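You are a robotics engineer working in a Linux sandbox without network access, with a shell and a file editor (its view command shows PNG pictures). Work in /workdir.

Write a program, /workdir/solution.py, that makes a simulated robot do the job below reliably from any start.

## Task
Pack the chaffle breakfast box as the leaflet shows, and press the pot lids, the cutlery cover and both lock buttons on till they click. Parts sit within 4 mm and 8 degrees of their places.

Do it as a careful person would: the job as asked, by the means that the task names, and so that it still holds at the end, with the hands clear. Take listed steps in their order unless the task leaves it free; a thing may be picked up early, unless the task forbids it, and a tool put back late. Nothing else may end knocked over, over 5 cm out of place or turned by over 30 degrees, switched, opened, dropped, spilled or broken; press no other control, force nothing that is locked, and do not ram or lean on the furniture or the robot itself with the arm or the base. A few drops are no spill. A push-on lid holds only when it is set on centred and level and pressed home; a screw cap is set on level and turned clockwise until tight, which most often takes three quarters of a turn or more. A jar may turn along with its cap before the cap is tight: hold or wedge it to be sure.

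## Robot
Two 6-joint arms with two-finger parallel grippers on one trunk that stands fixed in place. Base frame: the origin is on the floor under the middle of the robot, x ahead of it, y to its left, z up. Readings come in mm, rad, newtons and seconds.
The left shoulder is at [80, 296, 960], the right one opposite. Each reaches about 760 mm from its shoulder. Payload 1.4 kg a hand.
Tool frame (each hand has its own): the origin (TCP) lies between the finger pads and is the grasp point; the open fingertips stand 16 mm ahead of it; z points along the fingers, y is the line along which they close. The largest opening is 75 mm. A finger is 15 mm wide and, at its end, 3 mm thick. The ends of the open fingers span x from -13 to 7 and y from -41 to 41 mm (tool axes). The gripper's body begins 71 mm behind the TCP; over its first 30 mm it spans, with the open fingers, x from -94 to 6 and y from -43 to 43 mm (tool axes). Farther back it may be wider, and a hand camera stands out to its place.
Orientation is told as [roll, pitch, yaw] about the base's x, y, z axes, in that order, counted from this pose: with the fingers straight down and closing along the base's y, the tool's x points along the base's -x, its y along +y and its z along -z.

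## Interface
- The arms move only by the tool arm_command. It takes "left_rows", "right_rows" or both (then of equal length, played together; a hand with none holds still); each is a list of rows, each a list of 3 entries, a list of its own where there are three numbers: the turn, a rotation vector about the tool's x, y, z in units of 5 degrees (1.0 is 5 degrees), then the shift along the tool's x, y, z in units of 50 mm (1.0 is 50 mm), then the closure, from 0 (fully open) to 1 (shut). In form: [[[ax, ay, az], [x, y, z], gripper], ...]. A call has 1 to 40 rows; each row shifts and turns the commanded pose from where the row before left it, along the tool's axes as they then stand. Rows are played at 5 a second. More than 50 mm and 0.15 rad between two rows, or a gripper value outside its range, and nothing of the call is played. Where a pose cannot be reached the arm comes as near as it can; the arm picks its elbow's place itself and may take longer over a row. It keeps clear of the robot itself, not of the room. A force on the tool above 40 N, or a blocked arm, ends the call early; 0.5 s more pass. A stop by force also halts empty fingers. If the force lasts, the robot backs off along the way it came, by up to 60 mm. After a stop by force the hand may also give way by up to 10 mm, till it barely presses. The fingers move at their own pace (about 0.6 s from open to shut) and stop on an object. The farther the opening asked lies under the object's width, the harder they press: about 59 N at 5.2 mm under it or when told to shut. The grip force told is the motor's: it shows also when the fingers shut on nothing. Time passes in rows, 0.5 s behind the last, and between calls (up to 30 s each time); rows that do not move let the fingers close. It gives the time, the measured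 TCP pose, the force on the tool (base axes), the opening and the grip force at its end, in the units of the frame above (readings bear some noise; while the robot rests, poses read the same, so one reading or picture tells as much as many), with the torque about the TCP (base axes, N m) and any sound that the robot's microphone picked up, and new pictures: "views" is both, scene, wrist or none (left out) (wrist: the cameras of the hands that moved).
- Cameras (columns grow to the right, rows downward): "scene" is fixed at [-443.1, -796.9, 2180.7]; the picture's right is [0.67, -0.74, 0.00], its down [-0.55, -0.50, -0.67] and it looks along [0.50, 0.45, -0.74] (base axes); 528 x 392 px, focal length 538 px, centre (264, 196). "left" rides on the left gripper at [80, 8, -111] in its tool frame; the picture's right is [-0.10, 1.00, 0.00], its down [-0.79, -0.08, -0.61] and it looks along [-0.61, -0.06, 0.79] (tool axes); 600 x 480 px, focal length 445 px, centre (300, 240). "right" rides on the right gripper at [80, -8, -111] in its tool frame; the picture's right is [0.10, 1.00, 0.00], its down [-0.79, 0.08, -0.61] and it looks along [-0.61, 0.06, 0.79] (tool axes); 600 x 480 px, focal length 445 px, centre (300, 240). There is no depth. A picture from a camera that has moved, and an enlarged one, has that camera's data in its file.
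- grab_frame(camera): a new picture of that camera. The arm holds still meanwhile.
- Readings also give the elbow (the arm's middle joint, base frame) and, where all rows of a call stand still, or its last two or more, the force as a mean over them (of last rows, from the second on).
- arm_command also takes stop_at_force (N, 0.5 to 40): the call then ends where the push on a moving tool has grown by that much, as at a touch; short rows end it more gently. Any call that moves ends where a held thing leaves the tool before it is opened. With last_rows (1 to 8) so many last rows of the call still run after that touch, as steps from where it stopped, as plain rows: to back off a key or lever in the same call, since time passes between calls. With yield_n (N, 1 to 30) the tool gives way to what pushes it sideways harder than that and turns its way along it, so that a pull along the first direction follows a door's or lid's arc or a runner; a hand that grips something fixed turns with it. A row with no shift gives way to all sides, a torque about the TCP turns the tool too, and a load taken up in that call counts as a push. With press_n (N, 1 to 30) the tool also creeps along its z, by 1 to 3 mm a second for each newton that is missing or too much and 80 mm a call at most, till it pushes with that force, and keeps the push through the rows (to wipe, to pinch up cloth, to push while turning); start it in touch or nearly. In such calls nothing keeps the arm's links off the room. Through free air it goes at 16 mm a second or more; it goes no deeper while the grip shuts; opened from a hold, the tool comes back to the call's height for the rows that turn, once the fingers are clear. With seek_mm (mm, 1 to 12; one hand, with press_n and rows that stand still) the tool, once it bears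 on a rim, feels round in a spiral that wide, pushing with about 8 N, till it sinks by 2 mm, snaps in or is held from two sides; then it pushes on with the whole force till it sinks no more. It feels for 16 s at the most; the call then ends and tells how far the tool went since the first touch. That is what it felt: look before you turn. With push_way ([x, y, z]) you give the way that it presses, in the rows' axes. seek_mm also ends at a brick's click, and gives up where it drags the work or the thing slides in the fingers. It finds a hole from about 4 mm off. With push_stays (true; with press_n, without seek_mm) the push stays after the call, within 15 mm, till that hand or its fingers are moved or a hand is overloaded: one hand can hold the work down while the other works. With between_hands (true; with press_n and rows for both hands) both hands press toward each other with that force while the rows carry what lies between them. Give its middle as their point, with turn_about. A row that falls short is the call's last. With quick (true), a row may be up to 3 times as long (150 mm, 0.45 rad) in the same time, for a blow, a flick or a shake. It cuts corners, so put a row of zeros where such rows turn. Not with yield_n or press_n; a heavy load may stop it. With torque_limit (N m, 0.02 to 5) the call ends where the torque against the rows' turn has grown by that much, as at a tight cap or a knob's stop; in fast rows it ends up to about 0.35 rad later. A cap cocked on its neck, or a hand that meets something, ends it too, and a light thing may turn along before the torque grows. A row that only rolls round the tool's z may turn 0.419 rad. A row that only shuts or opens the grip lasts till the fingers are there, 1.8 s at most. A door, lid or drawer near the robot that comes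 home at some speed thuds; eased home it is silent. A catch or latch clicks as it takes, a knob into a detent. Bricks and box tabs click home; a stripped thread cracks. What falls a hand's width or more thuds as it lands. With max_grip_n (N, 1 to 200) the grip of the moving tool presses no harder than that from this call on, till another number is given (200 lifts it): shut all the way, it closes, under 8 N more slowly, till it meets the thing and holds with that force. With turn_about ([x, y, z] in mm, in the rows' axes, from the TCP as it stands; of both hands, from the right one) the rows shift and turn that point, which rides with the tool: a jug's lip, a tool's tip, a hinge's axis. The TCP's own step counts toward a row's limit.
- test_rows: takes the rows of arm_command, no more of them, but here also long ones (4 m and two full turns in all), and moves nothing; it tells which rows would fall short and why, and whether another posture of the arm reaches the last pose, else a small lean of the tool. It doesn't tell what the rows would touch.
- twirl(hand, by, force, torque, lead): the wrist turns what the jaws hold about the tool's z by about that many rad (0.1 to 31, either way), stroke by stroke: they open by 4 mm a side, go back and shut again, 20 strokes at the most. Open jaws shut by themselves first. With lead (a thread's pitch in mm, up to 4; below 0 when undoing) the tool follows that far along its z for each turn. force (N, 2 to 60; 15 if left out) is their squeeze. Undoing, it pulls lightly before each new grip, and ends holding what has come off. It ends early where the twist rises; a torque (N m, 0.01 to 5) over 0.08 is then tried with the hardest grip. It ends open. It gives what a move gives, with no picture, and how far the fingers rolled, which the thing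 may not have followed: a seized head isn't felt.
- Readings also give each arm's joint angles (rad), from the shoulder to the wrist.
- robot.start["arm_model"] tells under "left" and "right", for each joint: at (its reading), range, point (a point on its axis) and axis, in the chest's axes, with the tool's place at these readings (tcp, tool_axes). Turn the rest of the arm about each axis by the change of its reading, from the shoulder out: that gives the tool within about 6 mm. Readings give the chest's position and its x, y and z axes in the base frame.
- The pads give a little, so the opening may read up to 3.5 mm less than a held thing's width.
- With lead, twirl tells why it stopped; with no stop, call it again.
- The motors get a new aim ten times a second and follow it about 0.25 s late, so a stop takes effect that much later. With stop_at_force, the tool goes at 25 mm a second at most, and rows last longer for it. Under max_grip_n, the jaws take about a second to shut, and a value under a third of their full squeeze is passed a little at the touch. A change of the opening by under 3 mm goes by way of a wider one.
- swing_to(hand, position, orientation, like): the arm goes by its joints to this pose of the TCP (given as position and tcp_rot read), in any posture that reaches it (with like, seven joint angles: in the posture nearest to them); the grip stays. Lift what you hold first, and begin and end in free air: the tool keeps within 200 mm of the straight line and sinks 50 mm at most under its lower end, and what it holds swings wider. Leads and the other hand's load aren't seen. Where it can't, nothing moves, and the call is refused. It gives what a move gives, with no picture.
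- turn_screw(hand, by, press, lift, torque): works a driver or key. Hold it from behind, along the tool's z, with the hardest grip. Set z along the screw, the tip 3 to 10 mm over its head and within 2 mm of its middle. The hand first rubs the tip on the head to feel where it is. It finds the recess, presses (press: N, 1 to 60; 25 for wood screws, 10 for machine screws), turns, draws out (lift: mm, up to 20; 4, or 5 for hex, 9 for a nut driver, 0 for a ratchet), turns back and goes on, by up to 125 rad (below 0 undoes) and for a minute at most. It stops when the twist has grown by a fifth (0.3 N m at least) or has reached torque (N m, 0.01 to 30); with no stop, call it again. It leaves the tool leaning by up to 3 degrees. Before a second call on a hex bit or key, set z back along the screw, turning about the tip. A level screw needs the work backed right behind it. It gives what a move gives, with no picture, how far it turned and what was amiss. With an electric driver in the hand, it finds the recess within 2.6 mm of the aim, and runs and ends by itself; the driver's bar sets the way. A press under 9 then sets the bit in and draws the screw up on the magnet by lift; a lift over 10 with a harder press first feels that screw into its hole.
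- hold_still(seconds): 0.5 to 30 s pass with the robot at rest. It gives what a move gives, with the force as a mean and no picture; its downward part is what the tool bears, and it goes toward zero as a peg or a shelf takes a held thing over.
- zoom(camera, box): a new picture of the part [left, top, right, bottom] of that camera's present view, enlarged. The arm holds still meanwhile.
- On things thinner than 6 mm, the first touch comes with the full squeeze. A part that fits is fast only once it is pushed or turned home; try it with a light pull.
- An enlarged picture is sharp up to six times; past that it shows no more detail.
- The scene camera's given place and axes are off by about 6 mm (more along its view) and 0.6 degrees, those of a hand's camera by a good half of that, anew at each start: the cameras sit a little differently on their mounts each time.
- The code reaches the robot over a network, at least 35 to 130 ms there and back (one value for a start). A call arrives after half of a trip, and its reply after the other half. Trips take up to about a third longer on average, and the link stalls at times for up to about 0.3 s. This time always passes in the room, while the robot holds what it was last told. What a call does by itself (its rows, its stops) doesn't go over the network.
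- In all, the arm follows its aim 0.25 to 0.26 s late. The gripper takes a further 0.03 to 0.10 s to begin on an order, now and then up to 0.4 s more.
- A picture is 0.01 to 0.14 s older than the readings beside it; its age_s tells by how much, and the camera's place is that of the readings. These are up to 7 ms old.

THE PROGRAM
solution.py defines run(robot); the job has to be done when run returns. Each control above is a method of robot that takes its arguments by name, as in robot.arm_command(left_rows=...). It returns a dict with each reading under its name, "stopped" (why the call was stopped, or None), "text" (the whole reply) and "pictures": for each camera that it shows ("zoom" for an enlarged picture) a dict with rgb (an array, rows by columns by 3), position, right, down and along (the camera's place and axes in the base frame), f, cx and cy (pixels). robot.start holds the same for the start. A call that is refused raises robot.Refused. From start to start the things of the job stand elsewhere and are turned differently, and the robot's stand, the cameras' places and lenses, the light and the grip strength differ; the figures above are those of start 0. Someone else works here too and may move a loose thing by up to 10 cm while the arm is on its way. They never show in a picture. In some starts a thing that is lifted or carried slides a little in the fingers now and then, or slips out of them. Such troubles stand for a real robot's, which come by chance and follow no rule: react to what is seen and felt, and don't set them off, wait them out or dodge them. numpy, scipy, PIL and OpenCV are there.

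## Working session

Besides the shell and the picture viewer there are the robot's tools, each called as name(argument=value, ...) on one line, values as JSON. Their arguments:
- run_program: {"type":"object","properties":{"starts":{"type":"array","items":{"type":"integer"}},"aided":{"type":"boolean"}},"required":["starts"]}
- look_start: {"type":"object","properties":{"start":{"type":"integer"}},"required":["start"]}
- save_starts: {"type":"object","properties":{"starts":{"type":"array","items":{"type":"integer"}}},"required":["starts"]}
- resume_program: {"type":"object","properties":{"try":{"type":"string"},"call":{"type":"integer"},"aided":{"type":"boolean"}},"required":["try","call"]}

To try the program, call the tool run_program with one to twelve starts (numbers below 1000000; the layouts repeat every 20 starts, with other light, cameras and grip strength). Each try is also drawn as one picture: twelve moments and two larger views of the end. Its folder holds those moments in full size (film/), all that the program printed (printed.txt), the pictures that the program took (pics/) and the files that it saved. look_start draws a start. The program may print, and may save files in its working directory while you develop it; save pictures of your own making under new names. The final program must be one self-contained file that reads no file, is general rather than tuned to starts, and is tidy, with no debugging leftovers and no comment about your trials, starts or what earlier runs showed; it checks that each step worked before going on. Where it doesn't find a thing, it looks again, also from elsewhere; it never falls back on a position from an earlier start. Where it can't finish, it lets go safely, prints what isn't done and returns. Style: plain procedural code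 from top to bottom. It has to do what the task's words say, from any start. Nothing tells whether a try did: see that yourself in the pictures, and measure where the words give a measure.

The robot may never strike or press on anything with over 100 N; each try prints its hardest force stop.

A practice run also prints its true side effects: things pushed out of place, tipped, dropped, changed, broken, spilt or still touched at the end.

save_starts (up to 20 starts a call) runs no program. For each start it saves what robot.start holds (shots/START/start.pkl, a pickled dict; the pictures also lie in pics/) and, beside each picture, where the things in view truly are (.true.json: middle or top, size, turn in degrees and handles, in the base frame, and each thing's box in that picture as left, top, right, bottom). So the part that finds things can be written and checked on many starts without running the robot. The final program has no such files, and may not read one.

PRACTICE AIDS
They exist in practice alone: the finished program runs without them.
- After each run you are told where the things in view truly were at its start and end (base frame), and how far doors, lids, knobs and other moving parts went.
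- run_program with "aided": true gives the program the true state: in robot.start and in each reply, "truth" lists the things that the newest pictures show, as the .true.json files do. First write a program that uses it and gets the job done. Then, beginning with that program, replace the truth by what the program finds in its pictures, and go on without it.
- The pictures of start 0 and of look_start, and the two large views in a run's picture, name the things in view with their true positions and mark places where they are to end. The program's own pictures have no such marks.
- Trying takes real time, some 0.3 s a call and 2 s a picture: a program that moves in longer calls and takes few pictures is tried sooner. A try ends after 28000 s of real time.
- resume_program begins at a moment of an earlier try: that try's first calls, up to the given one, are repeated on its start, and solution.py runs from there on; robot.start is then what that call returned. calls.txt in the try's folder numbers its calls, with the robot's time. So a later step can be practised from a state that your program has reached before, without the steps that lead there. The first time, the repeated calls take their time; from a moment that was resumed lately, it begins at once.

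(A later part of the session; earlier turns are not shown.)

View /tmp/all0.png

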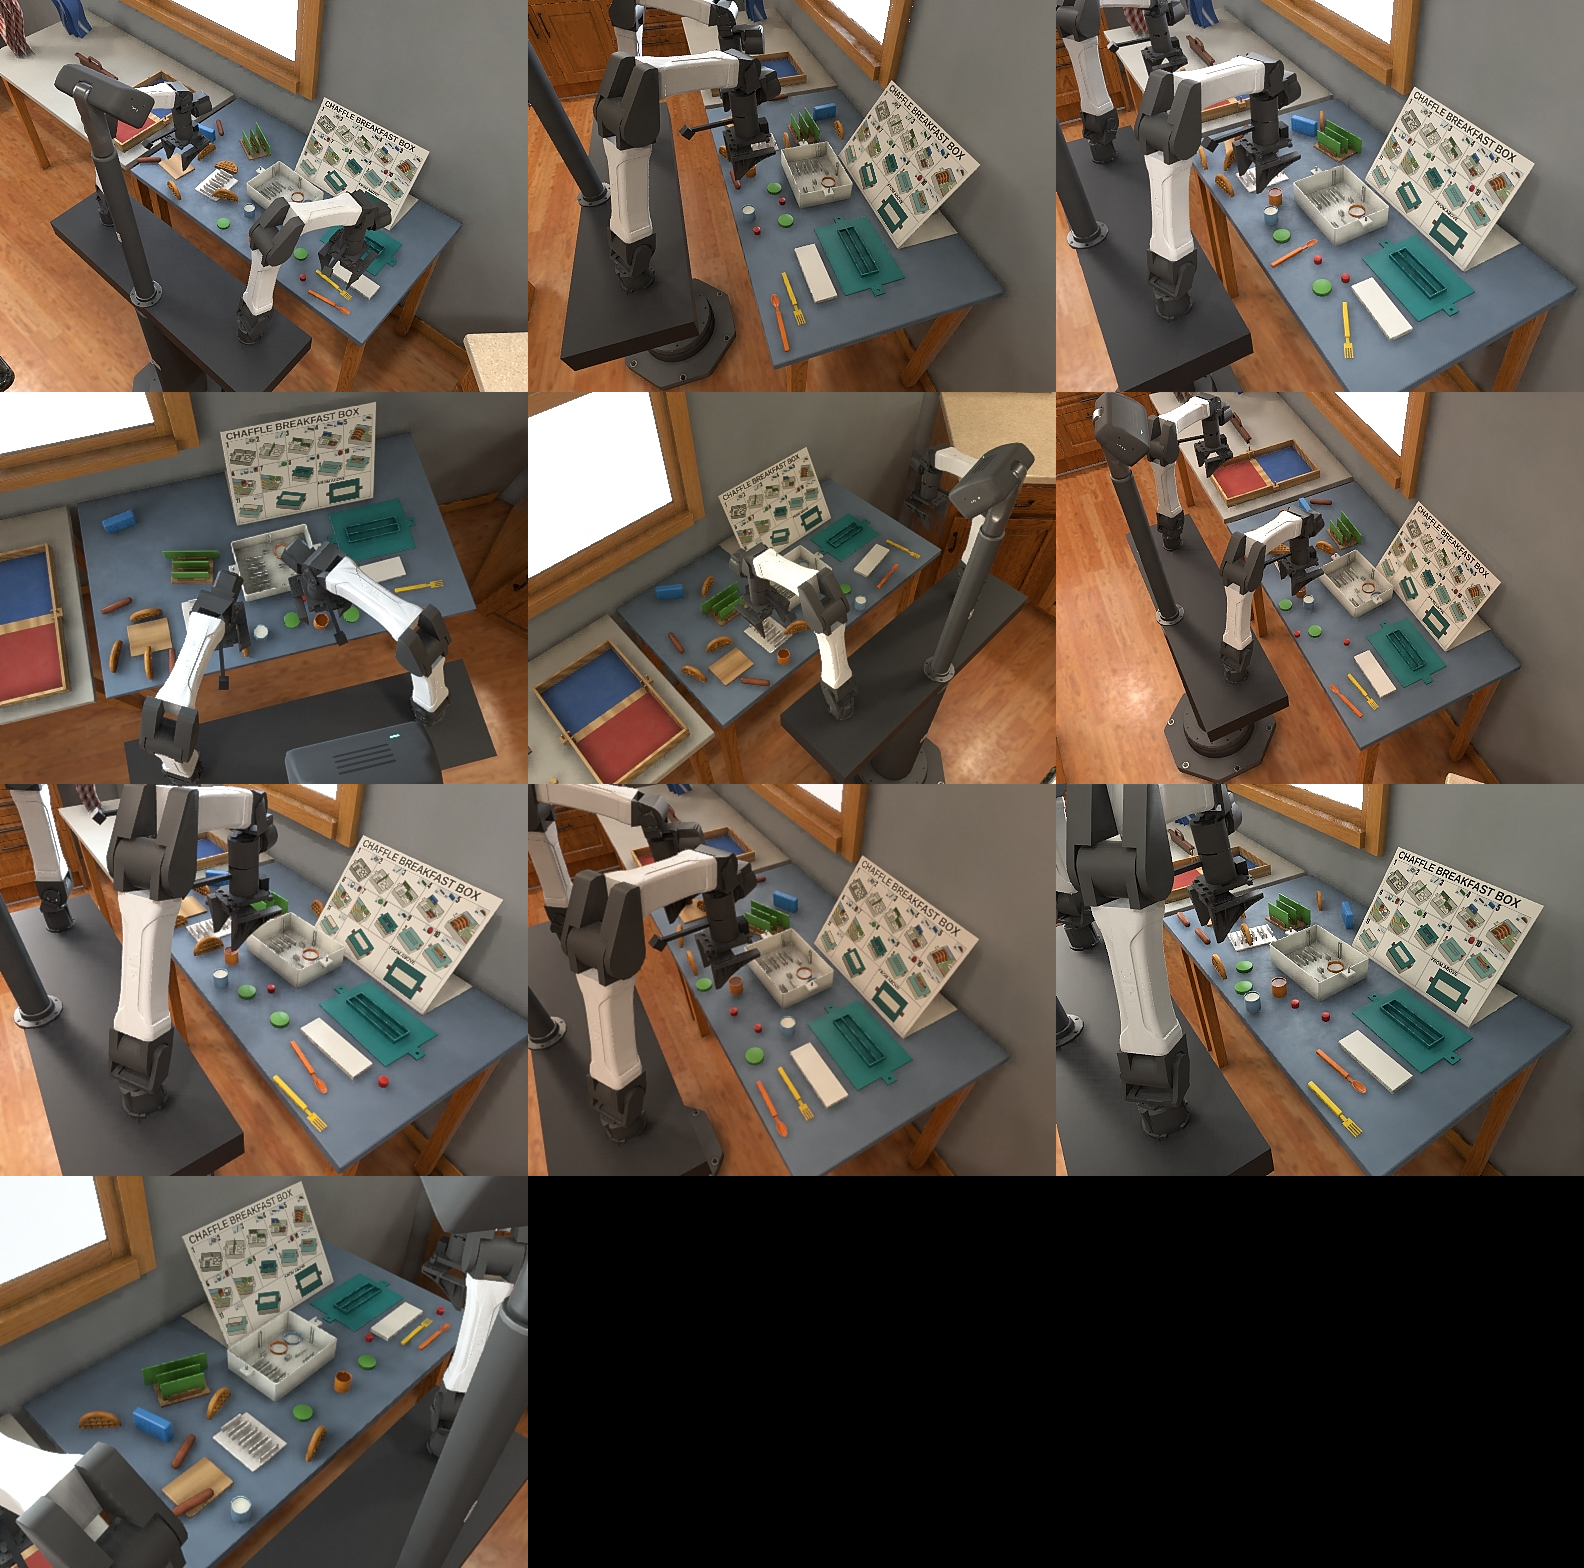

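View /tmp/all1.png

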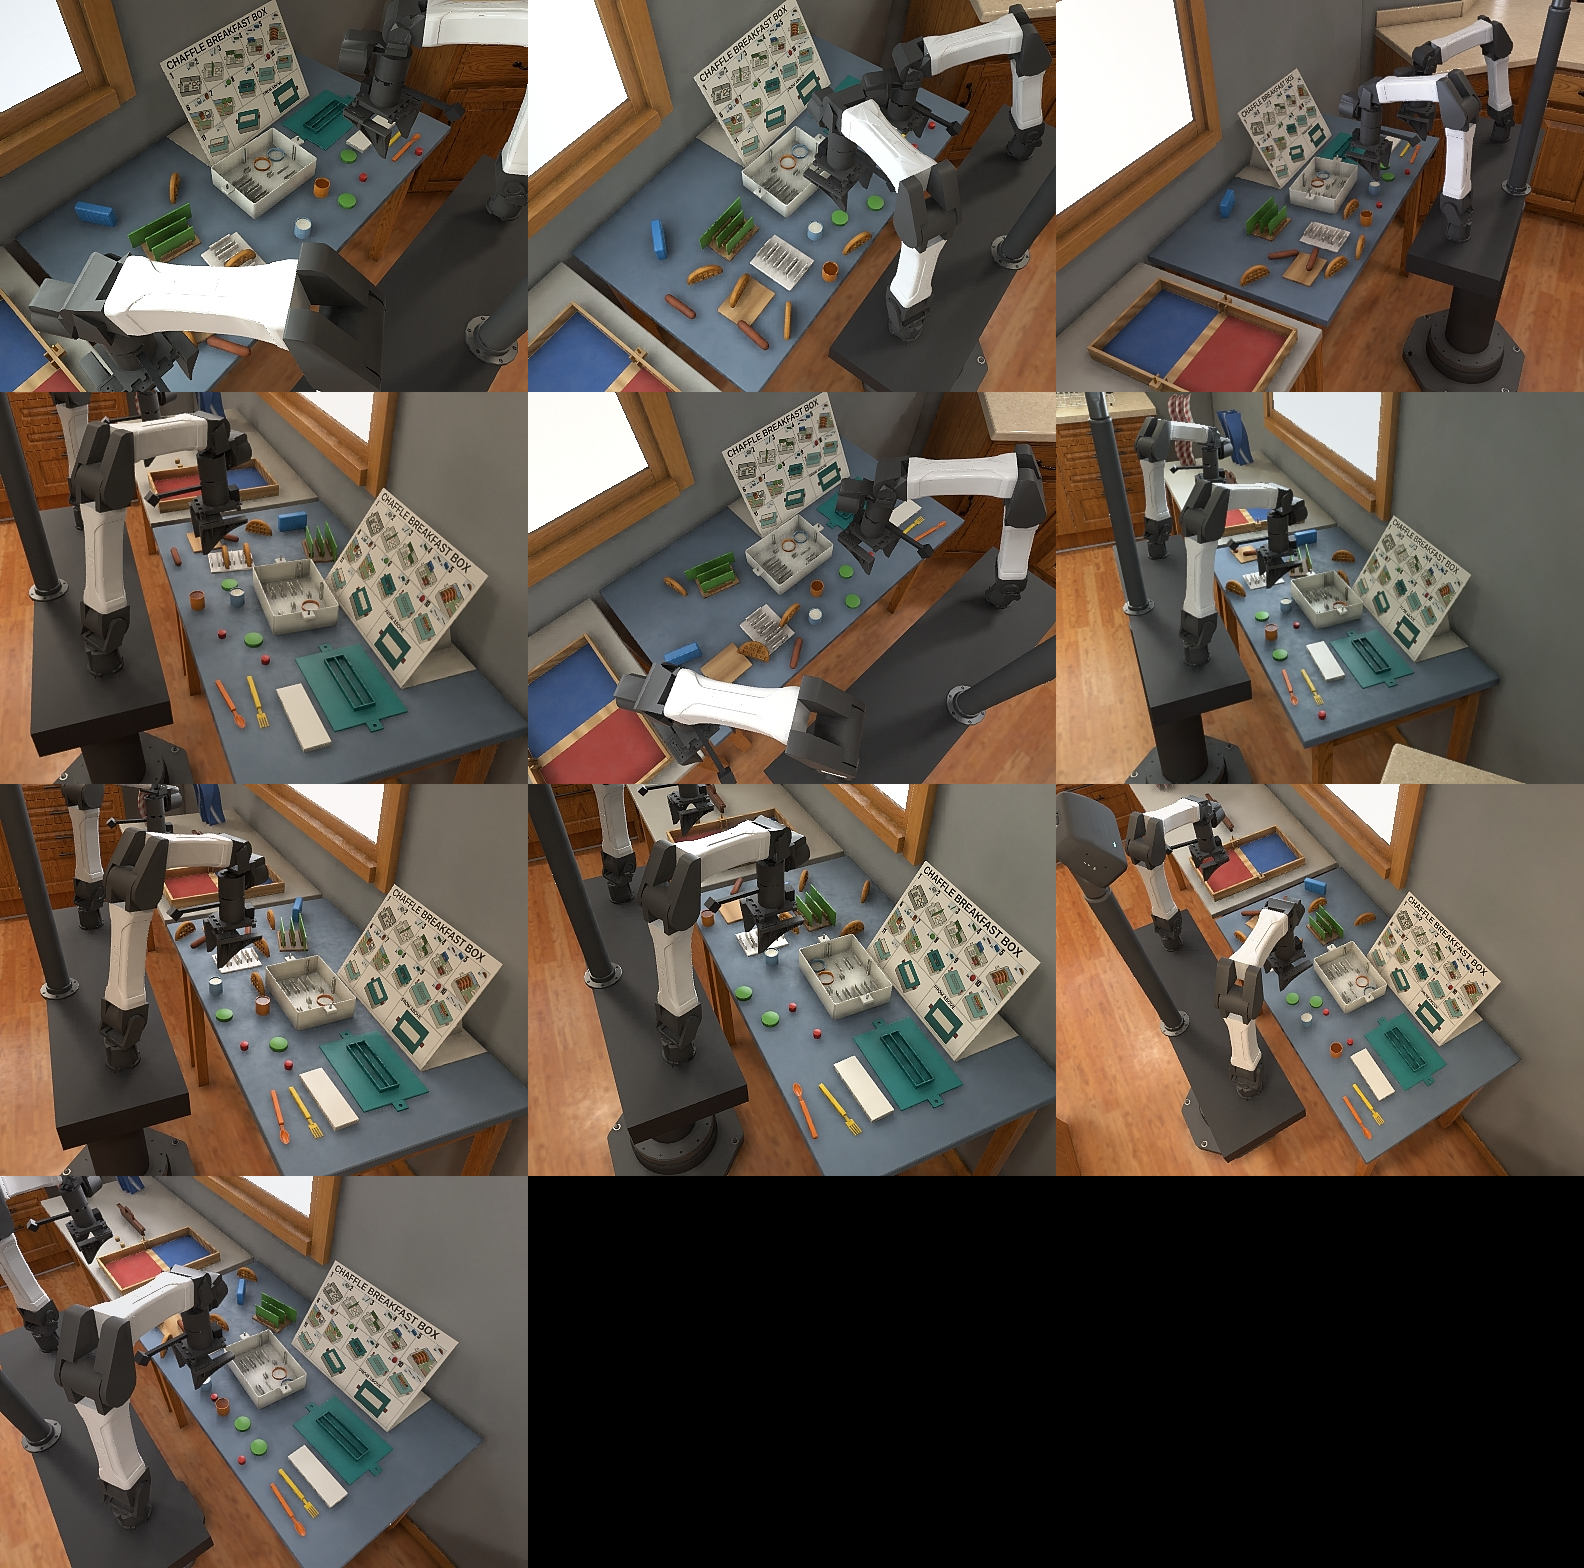

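```bash
cd /workdir; cat > solution.py <<'EOF'
import numpy as np, pickle, os, sys, time
from PIL import Image
from scipy.spatial.transform import Rotation as Rot
R0=np.diag([-1.,1,-1])
def pose(r,h):
    return np.array(r[h+'_position']), Rot.from_euler('xyz',r[h+'_tcp_rot']).as_matrix()@R0
def run(robot):
    print(os.getcwd(), os.listdir('.'), sys.version, os.cpu_count())
    print(os.path.exists('/workdir/shots'))
    s = robot.start
    print(s['text'])
    t=time.time()
    r=robot.swing_to(hand='left', position=[620,20,1020], orientation=[0,-0.35,-0.3])
    print(r['text'], time.time()-t)
    t=time.time()
    r=robot.grab_frame(camera='left')
    print(r['text'], time.time()-t)
    print({k:v for k,v in r['pictures']['left'].items() if k!='rgb'})
    r=robot.grab_frame(camera='scene')
    for box in ([220,0,300,70],[295,0,385,70],[220,65,310,135],[295,55,385,125]):
        r=robot.zoom(camera='scene', box=box)
EOF
```

```text
(no output)
```

run_program(starts=[3])

```text
start 3: the program crashed; ended at 0 s after 1 calls; force stops 0; side effects: none; picture: runs/003_start3/film.png
truly, at the start (base frame, mm): breakfast box middle [556.0, -47.0, 778.0], turned -89.0 degrees; long divider middle [636.0, 182.0, 775.0], turned -103.0 degrees; short divider middle [605.0, 190.0, 775.0], turned -103.0 degrees; short divider middle [574.0, 197.0, 775.0], turned -103.0 degrees; ice pack middle [790.0, 367.0, 766.0], turned 100.0 degrees; chaffle half middle [499.0, 343.0, 763.0], turned 91.0 degrees; chaffle half middle [364.0, 101.0, 763.0], turned 10.0 degrees; chaffle half middle [403.0, 443.0, 763.0], turned -21.0 degrees; chaffle half middle [361.0, 357.0, 769.0], turned 173.0 degrees; sausage link middle [343.0, 296.0, 750.0], turned -7.0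 degrees; sausage link middle [545.0, 420.0, 750.0], turned 101.0 degrees; syrup pot middle [362.0, -127.0, 759.0], turned 49.0 degrees; cream cheese pot middle [370.0, 42.0, 759.0], turned 81.0 degrees; breakfast box lid middle [598.0, -350.0, 748.0], turned -90.0 degrees; travel fork middle [398.0, -430.0, 744.0], turned -94.0 degrees; travel spoon middle [331.0, -376.0, 744.0], turned -92.0 degrees
truly, at the end (base frame, mm): breakfast box middle [556.0, -47.0, 778.0], turned -89.0 degrees; long divider middle [636.0, 182.0, 775.0], turned -103.0 degrees; short divider middle [605.0, 190.0, 775.0], turned -103.0 degrees; short divider middle [574.0, 197.0, 775.0], turned -103.0 degrees; ice pack middle [790.0, 367.0, 766.0], turned 100.0 degrees; chaffle half middle [499.0, 343.0, 763.0], turned 91.0 degrees; chaffle half middle [364.0, 101.0, 763.0], turned 10.0 degrees; chaffle half middle [403.0, 443.0, 763.0], turned -21.0 degrees; chaffle half middle [361.0, 357.0, 769.0], turned 173.0 degrees; sausage link middle [343.0, 296.0, 750.0], turned -7.0 degrees; sausage link middle [545.0, 420.0, 750.0], turned 101.0 degrees; syrup pot middle [362.0, -127.0, 759.0], turned 49.0 degrees; cream cheese pot middle [370.0, 42.0, 759.0], turned 81.0 degrees; breakfast box lid middle [598.0, -350.0, 748.0], turned -90.0 degrees; travel fork middle [398.0, -430.0, 744.0], turned -94.0 degrees; travel spoon middle [331.0, -376.0, 744.0], turned -92.0 degrees
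/workdir/runs/003_start3 ['.link', 'solution.py', 'printed.txt', 'pics'] 3.13.15 (main, Aug  5 2026, 12:25:43) [GCC 15.3.0] 2
True
t: 0.0
left_position: [299.8, 148.4, 967.8]
left_tcp_rot: [0.003, -0.003, -0.002]
left_wrist_force: [-0.8, 0.5, -0.3]
left_ft_torque: [0.02, -0.01, -0.03]
left_opening: 75.1
left_grasp_force: 0.0
left_joint angles: [0.492, 0.188, 0.0, 1.667, 1.285, 1.576, 0.49]
left_elbow: [120.3, 266.3, 1217.5]
right_position: [321.8, -92.3, 966.8]
right_tcp_rot: [0.003, -0.007, 0.002]
right_wrist_force: [0.7, 0.1, 0.0]
right_ft_torque: [0.02, -0.02, 0.03]
right_opening: 74.9
right_grasp_force: 0.1
right_joint angles: [0.597, 0.372, 0.0, 1.433, 1.33, 1.573, 0.595]
right_elbow: [159.4, -232.7, 1204.0]
chest position: [-0.1, -0.1, 959.9]
chest axes: [[1.0, -0.0004, 0.0], [0.0004, 1.0, 0.0], [0.0, 0.0, 1.0]]
Traceback (most recent call last):
  File "solution.py", line 13, in run
    r=robot.swing_to(hand='left', position=[620,20,1020], orientation=[0,-0.35,-0.3])
Refused: it found no way there; nothing moved
```

```bash
cd /workdir; mkdir -p dev; cat > dev/kin0.py <<'EOF'
import numpy as np, pickle
from scipy.spatial.transform import Rotation as Rot
np.set_printoptions(precision=2, suppress=True, linewidth=200)
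R0=np.diag([-1.,1,-1])
def fk(m,q):
    R=np.eye(3); t=np.zeros(3); pts=[];axs=[]
    for i in range(7):
        a=np.array(m['axis'][i]); p=np.array(m['point'][i])
        pts.append(R@p+t); axs.append(R@a)
        if i==2: continue
        Ri=Rot.from_rotvec(a/np.linalg.norm(a)*(q[i]-m['at'][i])).as_matrix()
        t=t+R@(p-Ri@p); R=R@Ri
    return R@np.array(m['tcp'])+t, R@np.array(m['tool_axes']).T, np.array(pts), np.array(axs)
if __name__=='__main__':
  for s in (0,3,9):
    S=pickle.load(open(f'/workdir/shots/{s}/start.pkl','rb'))
    print(S['chest position'],S['chest axes'])
    for h in ('left','right'):
        m=S['arm_model'][h]
        p,R,pts,axs=fk(m,[0,0,0,np.pi/2,np.pi/2,np.pi/2,0])
        print(s,h,p,R.ravel()); print(np.c_[pts,axs])
        p,R,pts,axs=fk(m,S[h+'_joint angles'])
        print(p+S['chest position'],S[h+'_position'])
    print({k:(np.round(v['position']),v['f']) for k,v in S['pictures'].items()})
EOF
python3 dev/kin0.py; python3 - <<'EOF'
import pickle,numpy as np
for s in range(20):
    S=pickle.load(open(f'/workdir/shots/{s}/start.pkl','rb'))
    print(s,S['chest position'],S['left_position'],S['right_position'],[(np.round(v['position']).tolist() if k=='scene' else '',v['f']) for k,v in S['pictures'].items()])
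EOF
```

```text
[0.0, -0.1, 959.8] [[1.0, -0.0004, 0.0], [0.0004, 1.0, 0.0], [0.0, 0.0, 1.0]]
0 left [280.97 299.99  83.68] [-1.  0. -0. -0.  1.  0.  0.  0. -1.]
[[ 60.   300.   -40.9    0.     0.    -1.  ]
 [ 80.03 299.97   0.    -0.     1.     0.  ]
 [ 80.03 299.97   0.     0.     0.     0.  ]
 [ 80.04 300.03 264.04  -0.     1.     0.  ]
 [325.05 299.96 323.99  -0.     1.     0.  ]
 [364.48 299.95 250.     1.     0.    -0.  ]
 [325.04 299.97 214.69   0.    -0.     1.  ]]
[307.73 247.17 966.25] [308.0, 247.2, 966.8]
0 right [ 281.02 -300.02   83.75] [-1. -0. -0. -0.  1.  0.  0.  0. -1.]
[[  60.   -300.    -40.9     0.      0.      1.  ]
 [  79.99 -299.93    0.      0.      1.      0.  ]
 [  79.99 -299.93    0.      0.      0.      0.  ]
 [  79.98 -299.98  264.04    0.      1.      0.  ]
 [ 325.   -299.98  323.98    0.      1.      0.  ]
 [ 364.52 -299.95  250.02   -1.      0.     -0.  ]
 [ 325.02 -299.94  214.68   -0.      0.     -1.  ]]
[ 294.67 -405.29  962.19] [294.2, -405.0, 962.4]
{'scene': (array([-443., -797., 2181.]), 538.5), 'right': (array([ 215., -411., 1074.]), 445.2), 'left': (array([ 227.,  255., 1078.]), 445.2)}
[-0.1, -0.1, 959.9] [[1.0, -0.0004, 0.0], [0.0004, 1.0, 0.0], [0.0, 0.0, 1.0]]
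3 left [280.97 299.98  83.73] [-1. -0.  0. -0.  1. -0. -0. -0. -1.]
[[ 60.   300.   -40.9    0.     0.    -1.  ]
 [ 80.   299.96   0.    -0.     1.     0.  ]
 [ 80.   299.96   0.     0.     0.     0.  ]
 [ 79.97 299.98 263.98  -0.     1.     0.  ]
 [325.   299.97 324.01  -0.     1.     0.  ]
 [364.45 299.97 249.98   1.     0.    -0.  ]
 [325.05 299.98 214.71  -0.     0.     1.  ]]
[299.83 148.73 967.71] [299.8, 148.4, 967.8]
3 right [ 281.01 -300.01   83.68] [-1. -0.  0. -0.  1.  0. -0.  0. -1.]
[[  60.   -300.    -40.9     0.      0.      1.  ]
 [  80.   -299.93    0.      0.      1.      0.  ]
 [  80.   -299.93    0.      0.      0.      0.  ]
 [  80.03 -299.97  264.01    0.      1.      0.  ]
 [ 325.03 -299.98  324.      0.      1.      0.  ]
 [ 364.55 -299.99  250.03   -1.      0.      0.  ]
 [ 324.95 -300.02  214.7     0.      0.     -1.  ]]
[321.96 -92.65 966.72] [321.8, -92.3, 966.8]
{'scene': (array([  39.,  111., 2214.]), 538.5), 'right': (array([ 241., -100., 1077.]), 445.2), 'left': (array([ 218.,  156., 1078.]), 445.2)}
[0.2, 0.0, 960.0] [[1.0, -0.0004, 0.0], [0.0004, 1.0, 0.0], [0.0, 0.0, 1.0]]
9 left [281.03 299.95  83.66] [-1. -0. -0.  0.  1. -0.  0. -0. -1.]
[[ 60.   300.   -40.9    0.     0.    -1.  ]
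 [ 79.96 299.97  -0.     0.     1.     0.  ]
 [ 79.96 299.97  -0.     0.     0.     0.  ]
 [ 79.97 300.01 264.04   0.     1.     0.  ]
 [325.   300.   323.95   0.     1.    -0.  ]
 [364.51 300.01 250.     1.    -0.    -0.  ]
 [325.01 300.02 214.65   0.     0.     1.  ]]
[307.89 372.68 964.86] [308.1, 373.1, 964.9]
9 right [ 280.99 -299.97   83.68] [-1. -0. -0.  0.  1.  0.  0.  0. -1.]
[[  60.   -300.    -40.9     0.      0.      1.  ]
 [  80.   -299.97    0.      0.      1.      0.  ]
 [  80.   -299.97    0.      0.      0.      0.  ]
 [  79.98 -299.97  263.98    0.      1.      0.  ]
 [ 325.02 -300.    324.01    0.      1.      0.  ]
 [ 364.52 -299.96  250.02   -1.      0.      0.  ]
 [ 324.98 -300.01  214.7    -0.      0.     -1.  ]]
[ 219.79 -613.77  968.42] [219.5, -613.9, 968.3]
{'scene': (array([-124.,  381., 1660.]), 534.3), 'right': (array([ 139., -621., 1080.]), 445.2), 'left': (array([ 229.,  378., 1076.]), 445.2)}
0 [0.0, -0.1, 959.8] [308.0, 247.2, 966.8] [294.2, -405.0, 962.4] [([-443.0, -797.0, 2181.0], 538.5), ('', 445.2), ('', 445.2)]
1 [0.0, -0.1, 959.9] [344.5, 193.3, 966.9] [313.8, -115.4, 967.1] [([248.0, -794.0, 1529.0], 358.0), ('', 445.2), ('', 445.2)]
2 [-0.1, 0.1, 959.9] [268.5, 460.4, 967.1] [298.6, -151.1, 988.1] [([-18.0, -1024.0, 1677.0], 523.5), ('', 445.2), ('', 445.2)]
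3 [-0.1, -0.1, 959.9] [299.8, 148.4, 967.8] [321.8, -92.3, 966.8] [([39.0, 111.0, 2214.0], 538.5), ('', 445.2), ('', 445.2)]
4 [-0.0, 0.1, 960.0] [336.4, 300.1, 967.6] [296.0, -403.4, 964.3] [([-366.0, 890.0, 2207.0], 538.5), ('', 445.2), ('', 445.2)]
5 [-0.0, -0.1, 960.0] [251.4, 472.5, 1016.1] [304.5, -135.4, 967.0] [([-106.0, -1147.0, 2216.0], 538.5), ('', 445.2), ('', 445.2)]
6 [0.0, -0.0, 959.9] [281.2, 179.4, 1019.1] [318.5, -97.9, 966.6] [([19.0, -704.0, 1413.0], 405.2), ('', 445.2), ('', 445.2)]
7 [0.0, -0.1, 959.8] [295.6, 155.6, 967.8] [315.0, -111.9, 967.0] [([159.0, -729.0, 1567.0], 400.1), ('', 445.2), ('', 445.2)]
8 [0.1, 0.0, 960.2] [250.0, 478.0, 967.3] [263.5, -67.4, 1007.4] [([54.0, -720.0, 1396.0], 400.9), ('', 445.2), ('', 445.2)]
9 [0.2, 0.0, 960.0] [308.1, 373.1, 964.9] [219.5, -613.9, 968.3] [([-124.0, 381.0, 1660.0], 534.3), ('', 445.2), ('', 445.2)]
10 [0.0, 0.2, 959.9] [275.1, 447.5, 966.4] [288.1, -168.0, 1003.9] [([49.0, 492.0, 1626.0], 447.8), ('', 445.2), ('', 445.2)]
11 [-0.1, 0.0, 959.9] [285.1, 176.2, 1016.4] [268.7, -49.2, 966.9] [([14.0, 784.0, 1962.0], 538.5), ('', 445.2), ('', 445.2)]
12 [-0.1, 0.2, 960.0] [313.5, 237.7, 968.0] [266.7, -50.2, 967.6] [([-106.0, 1497.0, 1818.0], 538.5), ('', 445.2), ('', 445.2)]
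13 [-0.0, -0.0, 959.8] [257.5, 469.9, 965.8] [303.4, -132.5, 1001.5] [([111.0, -1137.0, 1596.0], 538.5), ('', 445.2), ('', 445.2)]
14 [-0.2, 0.1, 960.0] [251.3, 475.0, 965.3] [321.1, -87.4, 966.2] [([83.0, 409.0, 1735.0], 373.1), ('', 445.2), ('', 445.2)]
15 [-0.1, -0.1, 960.1] [258.1, 469.2, 966.6] [297.5, -151.2, 967.4] [([-82.0, -1413.0, 1753.0], 538.5), ('', 445.2), ('', 445.2)]
16 [-0.2, 0.1, 959.9] [255.3, 470.8, 965.8] [304.1, -137.8, 967.1] [([44.0, -1137.0, 1614.0], 527.8), ('', 445.2), ('', 445.2)]
17 [0.0, 0.0, 960.0] [278.6, 441.1, 966.2] [287.9, -169.5, 997.7] [([1.0, -1021.0, 1765.0], 531.4), ('', 445.2), ('', 445.2)]
18 [-0.0, 0.1, 959.9] [258.4, 468.2, 966.6] [253.1, -100.6, 1008.3] [([14.0, -763.0, 2010.0], 430.8), ('', 445.2), ('', 445.2)]
19 [-0.0, -0.0, 960.0] [265.6, 456.3, 999.1] [303.1, -132.6, 966.9] [([124.0, -681.0, 1629.0], 365.5), ('', 445.2), ('', 445.2)]
```

```bash
cd /workdir; cat > dev/k.py <<'EOF'
import numpy as np, pickle, time
from scipy.spatial.transform import Rotation as Rot
np.set_printoptions(precision=2, suppress=True, linewidth=200)
R0=np.diag([-1.,1,-1])
def Rx(a): c,s=np.cos(a),np.sin(a); return np.array([[1,0,0],[0,c,-s],[0,s,c]])
def Ry(a): c,s=np.cos(a),np.sin(a); return np.array([[c,0,s],[0,1,0],[-s,0,c]])
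def Rz(a): c,s=np.cos(a),np.sin(a); return np.array([[c,-s,0],[s,c,0],[0,0,1]])
SIDE={'left':1,'right':-1}
LO=np.array([-2.583,-1.536,0.035,-1.536,0.035,-2.059]); HI=np.array([3.019,2.059,3.054,1.536,3.107,2.059])
def fk(h,q):
    s=SIDE[h]
    R=Rz(-s*q[0]); p=np.array([60,300*s,960.])+R@[20,0,0]
    R=R@Ry(q[1]); p=p+R@[0,0,264]
    R=R@Ry(q[2]-np.pi/2); p=p+R@[245,0,60]
    R=R@Ry(q[3]-np.pi/2); p=p+R@[0,0,-74]
    R=R@Rx(s*(q[4]-np.pi/2))@Rz(s*q[5])
    return p+R@[-44,0,-166.3], R@R0
def ik(h,p,R):
    s=SIDE[h]
    W=p+R@[-44,0,-166.3]-[60,300*s,960]
    psi=np.arctan2(W[1],W[0])
    M=Rz(-psi)@R@R0
    al=np.arcsin(-M[1,2]); th=np.arctan2(M[0,2],M[2,2]); ga=np.arctan2(M[1,0],M[1,1])
    r=np.hypot(W[0],W[1])-20+74*np.sin(th); z=W[2]+74*np.cos(th)
    L1,L2=264,np.hypot(245,60); d=np.hypot(r,z)
    if d>L1+L2: return None
    e=np.arccos(np.clip((d*d-L1*L1-L2*L2)/(2*L1*L2),-1,1))
    q2=np.arctan2(r,z)-np.arctan2(L2*np.sin(e),L1+L2*np.cos(e))
    q3=e+np.arctan2(60,245)
    q4=th-q2-q3+np.pi
    return np.array([-s*psi,q2,q3,q4,np.pi/2+s*al,s*ga])
def ok(q): return q is not None and (q>LO).all() and (q<HI).all()
def pose(r,h):
    return np.array(r[h+'_position']), Rot.from_euler('xyz',r[h+'_tcp_rot']).as_matrix()@R0
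def joints(r,h): return np.delete(np.array(r[h+'_joint angles']),2)
def ori(yaw,tilt,roll=0): return Rz(np.radians(yaw))@Ry(-np.radians(tilt))@Rz(np.radians(roll))@R0
def rows_between(p0,Ra,p1,Rb,g,step=30,astep=0.1):
    rv=Rot.from_matrix(Ra.T@Rb).as_rotvec()
    n=int(max(1,np.ceil(np.linalg.norm(p1-p0)/step),np.ceil(np.linalg.norm(rv)/astep)))
    rows=[];R=Ra
    for i in range(n):
        rows.append([(np.degrees(rv)/n/5).tolist(),(R.T@(p1-p0)/n/50).tolist(),g])
        R=R@Rot.from_rotvec(rv/n).as_matrix()
    return rows
if __name__=='__main__':
    for s in (0,9):
        S=pickle.load(open(f'/workdir/shots/{s}/start.pkl','rb'))
        for h in SIDE:
            q=joints(S,h); p,R=pose(S,h)
            print(q,ik(h,p,R),fk(h,q)[0],p,np.abs(fk(h,q)[1]-R).max())
    print(ik('left',np.array([620,20,1020.]),ori(-17,20)))
    print(ik('left',np.array([620,20,1020.]),ori(-20,50)))
EOF
python3 dev/k.py
cat > solution.py <<'EOF'
import sys; sys.path.insert(0,'/workdir/dev')
from k import *
def run(robot):
    r=robot.start
    h='left'
    cp,cR=pose(r,h)
    def go(p,R,g=0,**kw):
        nonlocal cp,cR
        p=np.array(p,float)
        print('ik',ik(h,p,R))
        t=time.time()
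        r=robot.arm_command(**{h+'_rows':rows_between(cp,cR,p,R,g)},**kw)
        cp,cR=p,R
        mp,mR=pose(r,h)
        print('t',r['t'],'real',round(time.time()-t,2),'err',mp-p,np.degrees(Rot.from_matrix(mR@R.T).as_rotvec()),'dq',np.degrees(joints(r,h)-ik(h,p,R)),r[h+'_wrist_force'],r['stopped'])
        return r
    go([400,150,1050],ori(-20,30))
    r=go([620,0,1010],ori(-15,55),views='wrist')
    print(r['text'])
    for i in range(3):
        r=go(cp,cR)
    for i in range(4):
        r=go(cp+[0,0,2],cR)
    for i in range(4):
        r=go(cp+[0,0,-2],cR)
    r=robot.grab_frame(camera='scene')
    for box in ([220,0,300,70],[295,0,385,70],[220,65,310,135],[295,55,385,125]):
        r=robot.zoom(camera='scene', box=box)
EOF
```

```text
[0.18 0.1  1.78 1.27 1.57 0.18] [0.18 0.1  1.77 1.27 1.57 0.18] [307.77 247.28 966.47] [308.  247.2 966.8] 0.000957110439787948
[-0.35  0.1   1.79  1.25  1.59 -0.35] [-0.35  0.1   1.79  1.26  1.59 -0.35] [ 294.65 -405.16  962.34] [ 294.2 -405.   962.4] 0.0019677333898877464
[-0.24  0.12  1.76  1.27  1.58 -0.24] [-0.24  0.12  1.76  1.27  1.58 -0.24] [307.69 372.73 964.91] [308.1 373.1 964.9] 0.001352364998167951
[-0.99  0.39  1.41  1.34  1.58 -0.99] [-0.99  0.39  1.41  1.34  1.58 -0.99] [ 219.6  -613.82  968.44] [ 219.5 -613.9  968.3] 0.001907436564670707
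None
[0.49 1.   0.37 0.9  1.67 0.09]
```

run_program(starts=[3])

```text
start 3: the program ran to its end; ended at 14 s after 18 calls; force stops 0; side effects: none; picture: runs/004_start3/film.png
truly, at the start (base frame, mm): breakfast box middle [556.0, -47.0, 778.0], turned -89.0 degrees; long divider middle [636.0, 182.0, 775.0], turned -103.0 degrees; short divider middle [605.0, 190.0, 775.0], turned -103.0 degrees; short divider middle [574.0, 197.0, 775.0], turned -103.0 degrees; ice pack middle [790.0, 367.0, 766.0], turned 100.0 degrees; chaffle half middle [499.0, 343.0, 763.0], turned 91.0 degrees; chaffle half middle [364.0, 101.0, 763.0], turned 10.0 degrees; chaffle half middle [403.0, 443.0, 763.0], turned -21.0 degrees; chaffle half middle [361.0, 357.0, 769.0], turned 173.0 degrees; sausage link middle [343.0, 296.0, 750.0], turned -7.0 degrees; sausage link middle [545.0, 420.0, 750.0], turned 101.0 degrees; syrup pot middle [362.0, -127.0, 759.0], turned 49.0 degrees; cream cheese pot middle [370.0, 42.0, 759.0], turned 81.0 degrees; breakfast box lid middle [598.0, -350.0, 748.0], turned -90.0 degrees; travel fork middle [398.0, -430.0, 744.0], turned -94.0 degrees; travel spoon middle [331.0, -376.0, 744.0], turned -92.0 degrees
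truly, at the end (base frame, mm): breakfast box middle [556.0, -47.0, 778.0], turned -89.0 degrees; long divider middle [636.0, 182.0, 775.0], turned -103.0 degrees; short divider middle [605.0, 190.0, 775.0], turned -103.0 degrees; short divider middle [574.0, 197.0, 775.0], turned -103.0 degrees; ice pack middle [790.0, 367.0, 766.0], turned 100.0 degrees; chaffle half middle [499.0, 343.0, 763.0], turned 91.0 degrees; chaffle half middle [364.0, 101.0, 763.0], turned 10.0 degrees; chaffle half middle [403.0, 443.0, 763.0], turned -21.0 degrees; chaffle half middle [361.0, 357.0, 769.0], turned 173.0 degrees; sausage link middle [343.0, 296.0, 750.0], turned -7.0 degrees; sausage link middle [545.0, 420.0, 750.0], turned 101.0 degrees; syrup pot middle [362.0, -127.0, 759.0], turned 49.0 degrees; cream cheese pot middle [370.0, 42.0, 759.0], turned 81.0 degrees; breakfast box lid middle [598.0, -350.0, 748.0], turned -90.0 degrees; travel fork middle [398.0, -430.0, 744.0], turned -94.0 degrees; travel spoon middle [331.0, -376.0, 744.0], turned -92.0 degrees
.23  0.23 -0.12  0.03 -0.07] [-7.1, 4.4, -2.2] None
t: 4.4
left_position: [620.0, 1.0, 1010.5]
left_tcp_rot: [0.003, -0.96, -0.264]
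left_wrist_force: [-7.1, 4.4, -2.2]
left_ft_torque: [-0.08, 0.07, -0.07]
left_opening: 75.1
left_grasp_force: 0.0
left_joint angles: [0.538, 0.866, 0.0, 0.726, 0.606, 1.798, 0.161]
left_elbow: [250.8, 187.7, 1129.8]
right_position: [321.9, -92.2, 966.8]
right_tcp_rot: [0.003, -0.007, 0.002]
right_wrist_force: [0.1, -0.2, -0.2]
right_ft_torque: [0.01, -0.02, -0.02]
right_opening: 74.9
right_grasp_force: 0.2
right_joint angles: [0.597, 0.372, 0.0, 1.433, 1.33, 1.573, 0.595]
right_elbow: [159.4, -232.7, 1204.0]
left joints allow a turn about the tool's z of: [1.047, -1.92]
chest position: [-0.1, -0.1, 959.9]
chest axes: [[1.0, 0.0, 0.0], [0.0, 1.0, 0.0], [0.0, 0.0, 1.0]]
ik [0.54 0.87 0.72 0.61 1.8  0.16]
t 5.2 real 0.81 err [0.  1.1 0.8] [ 0.06 -0.02  0.08] dq [-0.1  -0.23  0.34 -0.06  0.03 -0.07] [-2.0, 1.9, -1.7] None
ik [0.54 0.87 0.72 0.61 1.8  0.16]
t 6.1 real 1.08 err [0.  1.1 0.8] [ 0.06 -0.02  0.08] dq [-0.1  -0.23  0.23 -0.06  0.03 -0.07] [-3.5, 0.6, -0.1] None
ik [0.54 0.87 0.72 0.61 1.8  0.16]
t 6.9 real 0.75 err [0.  1.1 0.8] [ 0.06 -0.02  0.08] dq [-0.1  -0.23  0.23 -0.06  0.03 -0.07] [-3.3, 1.8, -1.6] None
ik [0.54 0.87 0.71 0.62 1.8  0.16]
t 7.7 real 0.67 err [0.7 0.4 1.7] [-0.14 -0.26  0.01] dq [-0.1  -0.27  0.28 -0.36  0.03 -0.07] [2.6, -2.2, 0.9] None
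ik [0.54 0.88 0.69 0.63 1.8  0.16]
t 8.5 real 0.78 err [ 0.3  0.5 -1.3] [-0.02 -0.06 -0.01] dq [-0.04 -0.39  1.16 -0.84  0.03 -0.07] [-1.6, 2.7, -0.8] None
ik [0.54 0.88 0.68 0.64 1.8  0.16]
t 9.3 real 0.7 err [0.4 0.5 2.1] [-0.17 -0.37  0.01] dq [-0.1  -0.52  0.77 -0.71  0.03 -0.07] [-1.7, 2.4, -0.9] None
ik [0.54 0.89 0.66 0.65 1.8  0.16]
t 10.1 real 0.75 err [0.6 1.2 1.6] [-0.17 -0.37  0.01] dq [-0.1  -0.62  0.93 -0.78 -0.09 -0.07] [-2.7, 1.9, -1.2] None
ik [0.54 0.88 0.68 0.64 1.8  0.16]
t 11.0 real 0.79 err [0.4 0.8 0. ] [-0.03 -0.11 -0.01] dq [-0.1  -0.35  0.77 -0.48  0.03 -0.07] [0.7, -1.4, 0.9] None
ik [0.54 0.88 0.69 0.63 1.8  0.16]
t 11.8 real 1.28 err [ 0.2  0.3 -1.4] [ 0.06 -0.02 -0.03] dq [-0.04 -0.21  0.59 -0.44  0.03 -0.07] [7.1, -3.6, 2.0] None
ik [0.54 0.87 0.71 0.62 1.8  0.16]
t 12.6 real 0.83 err [ 0.1  0.3 -3.4] [0.2  0.24 0.  ] dq [-0.04  0.01  0.5  -0.3   0.03 -0.07] [5.7, -3.6, 2.1] None
ik [0.54 0.87 0.72 0.61 1.8  0.16]
t 13.4 real 0.86 err [ 0.2  1.  -4.3] [ 0.26  0.34 -0.01] dq [-0.1   0.23  0.23 -0.06  0.03 -0.07] [2.0, -2.1, 1.0] None
```

```bash
cd /workdir; head -3 runs/004_start3/printed.txt; ls runs/004_start3/pics; cat runs/004_start3/calls.txt | cut -c1-200 | head -5; python3 - <<'EOF'
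from PIL import Image
import glob
f=sorted(glob.glob('/workdir/runs/004_start3/pics/*left.png'))
Image.open(f[-1]).rotate(180).save('/tmp/a.png')
f=sorted(glob.glob('/workdir/runs/004_start3/pics/*zoom.png'))
W=Image.new('RGB',(1056,784))
for i,x in enumerate(f): W.paste(Image.open(x),((i%2)*528,(i//2)*392))
W.save('/tmp/b.png')
EOF
```

```text
ik [0.42 0.09 1.49 1.04 1.61 0.07]
t 2.0 real 2.02 err [-1.3 -0.1 -3.8] [0.45 0.66 0.12] dq [0.19 0.38 0.31 0.16 0.25 0.26] [-3.2, 0.2, -3.5] None
ik [0.54 0.87 0.72 0.61 1.8  0.16]
000_left.json
000_left.png
000_right.json
000_right.png
000_scene.json
000_scene.png
002_left.json
002_left.png
016_scene.json
016_scene.png
017_zoom.json
017_zoom.png
018_zoom.json
018_zoom.png
019_zoom.json
019_zoom.png
020_zoom.json
020_zoom.png
1 2.0 s arm_command
2 4.4 s arm_command
3 5.2 s arm_command
4 6.1 s arm_command
5 6.9 s arm_command
```

View /tmp/a.png

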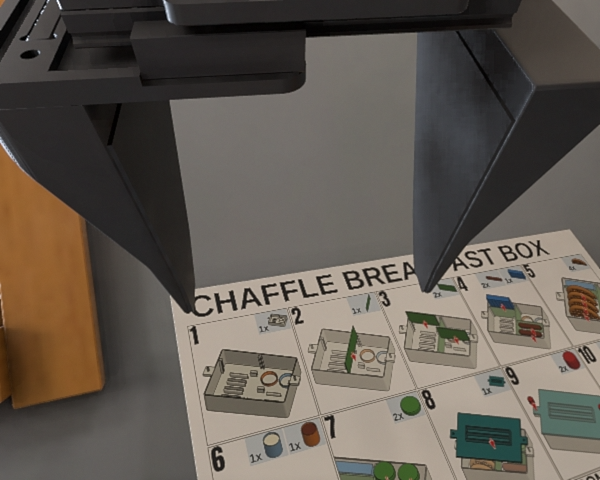

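View /tmp/b.png

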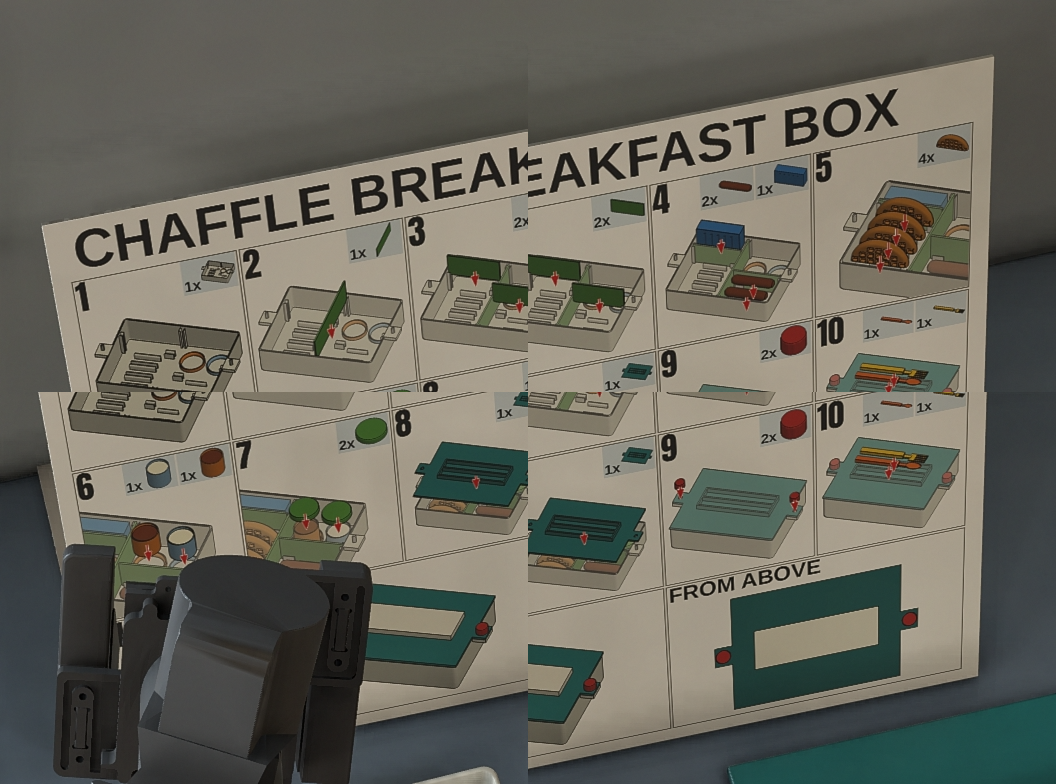

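```bash
cd /workdir; cat >> dev/k.py <<'EOF'

def cam_in_tool(h):
    s=SIDE[h]
    right=np.array([-0.097*s,0.9953,0]); along=np.array([-0.6064,-0.0591*s,0.793]); along/=np.linalg.norm(along)
    right-=along*(right@along); right/=np.linalg.norm(right)
    return np.array([80.4,7.8*s,-111.]), np.c_[right,np.cross(along,right),along]
def view_pose(h,P,dist,px=(300,100),roll=0,tmin=-10,dyaw=0,zmin=850):
    c,C=cam_in_tool(h)
    ray=C@np.array([(px[0]-300)/445.2,(px[1]-240)/445.2,1]); ray/=np.linalg.norm(ray)
    P=np.array(P,float)
    yaw=np.degrees(np.arctan2(P[1]-300*SIDE[h],P[0]-60))+dyaw
    for t in range(tmin,80,2):
        R=ori(yaw,t,roll); p=P-R@(c+ray*dist)
        q=ik(h,p,R)
        if ok(q) and q[2]>0.6 and p[2]>zmin and q[3]<1.5: return p,R
    return None
class Arm:
    def __init__(s,robot,h,log):
        s.robot=robot; s.h=h; s.p,s.R=pose(robot.start,h); s.g=0; s.log=log
    def go(s,p,R,g=None,step=45,astep=0.14,hold=0,**kw):
        if g is not None: s.g=g
        p=np.array(p,float); h=s.h
        rows=rows_between(s.p,s.R,p,R,s.g,step,astep)+[[[0,0,0],[0,0,0],s.g]]*hold
        r=s.robot.arm_command(**{h+'_rows':rows},**kw)
        s.p,s.R=p,R
        s.log.append((h,p,R,r))
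        return r
EOF
cat > solution.py <<'EOF'
import sys; sys.path.insert(0,'/workdir/dev')
from k import *
def run(robot):
    log=[]
    T={}
    for t in robot.start['truth']: T.setdefault(t['name'],[]).append(t)
    B=np.array(T['breakfast box'][0]['centre'])
    L=Arm(robot,'left',log); Rr=Arm(robot,'right',log)
    def look(A,P,d,zooms=(),**k):
        v=view_pose(A.h,P,d,**k)
        if v is None: print('no view',P); return
        r=A.go(*v,views='wrist',hold=1)
        print(len(log),A.h,v[0],r['stopped'])
        for z in zooms:
            log.append((A.h,None,None,robot.zoom(camera=A.h,box=z)))
    Z4=[[100,0,350,200],[250,0,500,200]]
    # leaflet
    look(L,B+[215,90,190],260,[[150,0,300,120],[300,0,450,120],[150,100,300,220],[300,100,450,220]],tmin=40,dyaw=15)
    L.go([330,350,980],ori(10,0))
    look(Rr,B+[215,-90,190],260,[[150,0,300,120],[300,0,450,120],[150,100,300,220],[300,100,450,220]],tmin=40,dyaw=-15)
    look(Rr,B+[170,40,110],260,[[150,0,300,120],[300,0,450,120],[150,100,300,220],[300,100,450,220]],tmin=40,dyaw=-15)
    look(Rr,B+[0,0,-30],330,Z4,px=(300,110))
    look(Rr,B+[0,-50,-30],250,Z4,px=(300,110))
    look(Rr,B+[0,50,-30],250,Z4,px=(300,110))
    look(Rr,B+[0,0,-30],300,Z4,px=(300,110),roll=60)
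    look(Rr,B+[0,0,-30],300,Z4,px=(300,110),roll=-90)
    D=np.array(T['breakfast box lid'][0]['centre'])
    look(Rr,D,280,Z4)
    look(Rr,D+[-120,0,0],280,Z4)
    look(Rr,[370,-400,745],250,Z4)
    look(Rr,[380,-150,745],250,Z4)
    pickle.dump(log,open('log.pkl','wb'))
EOF
```

```text
(no output)
```

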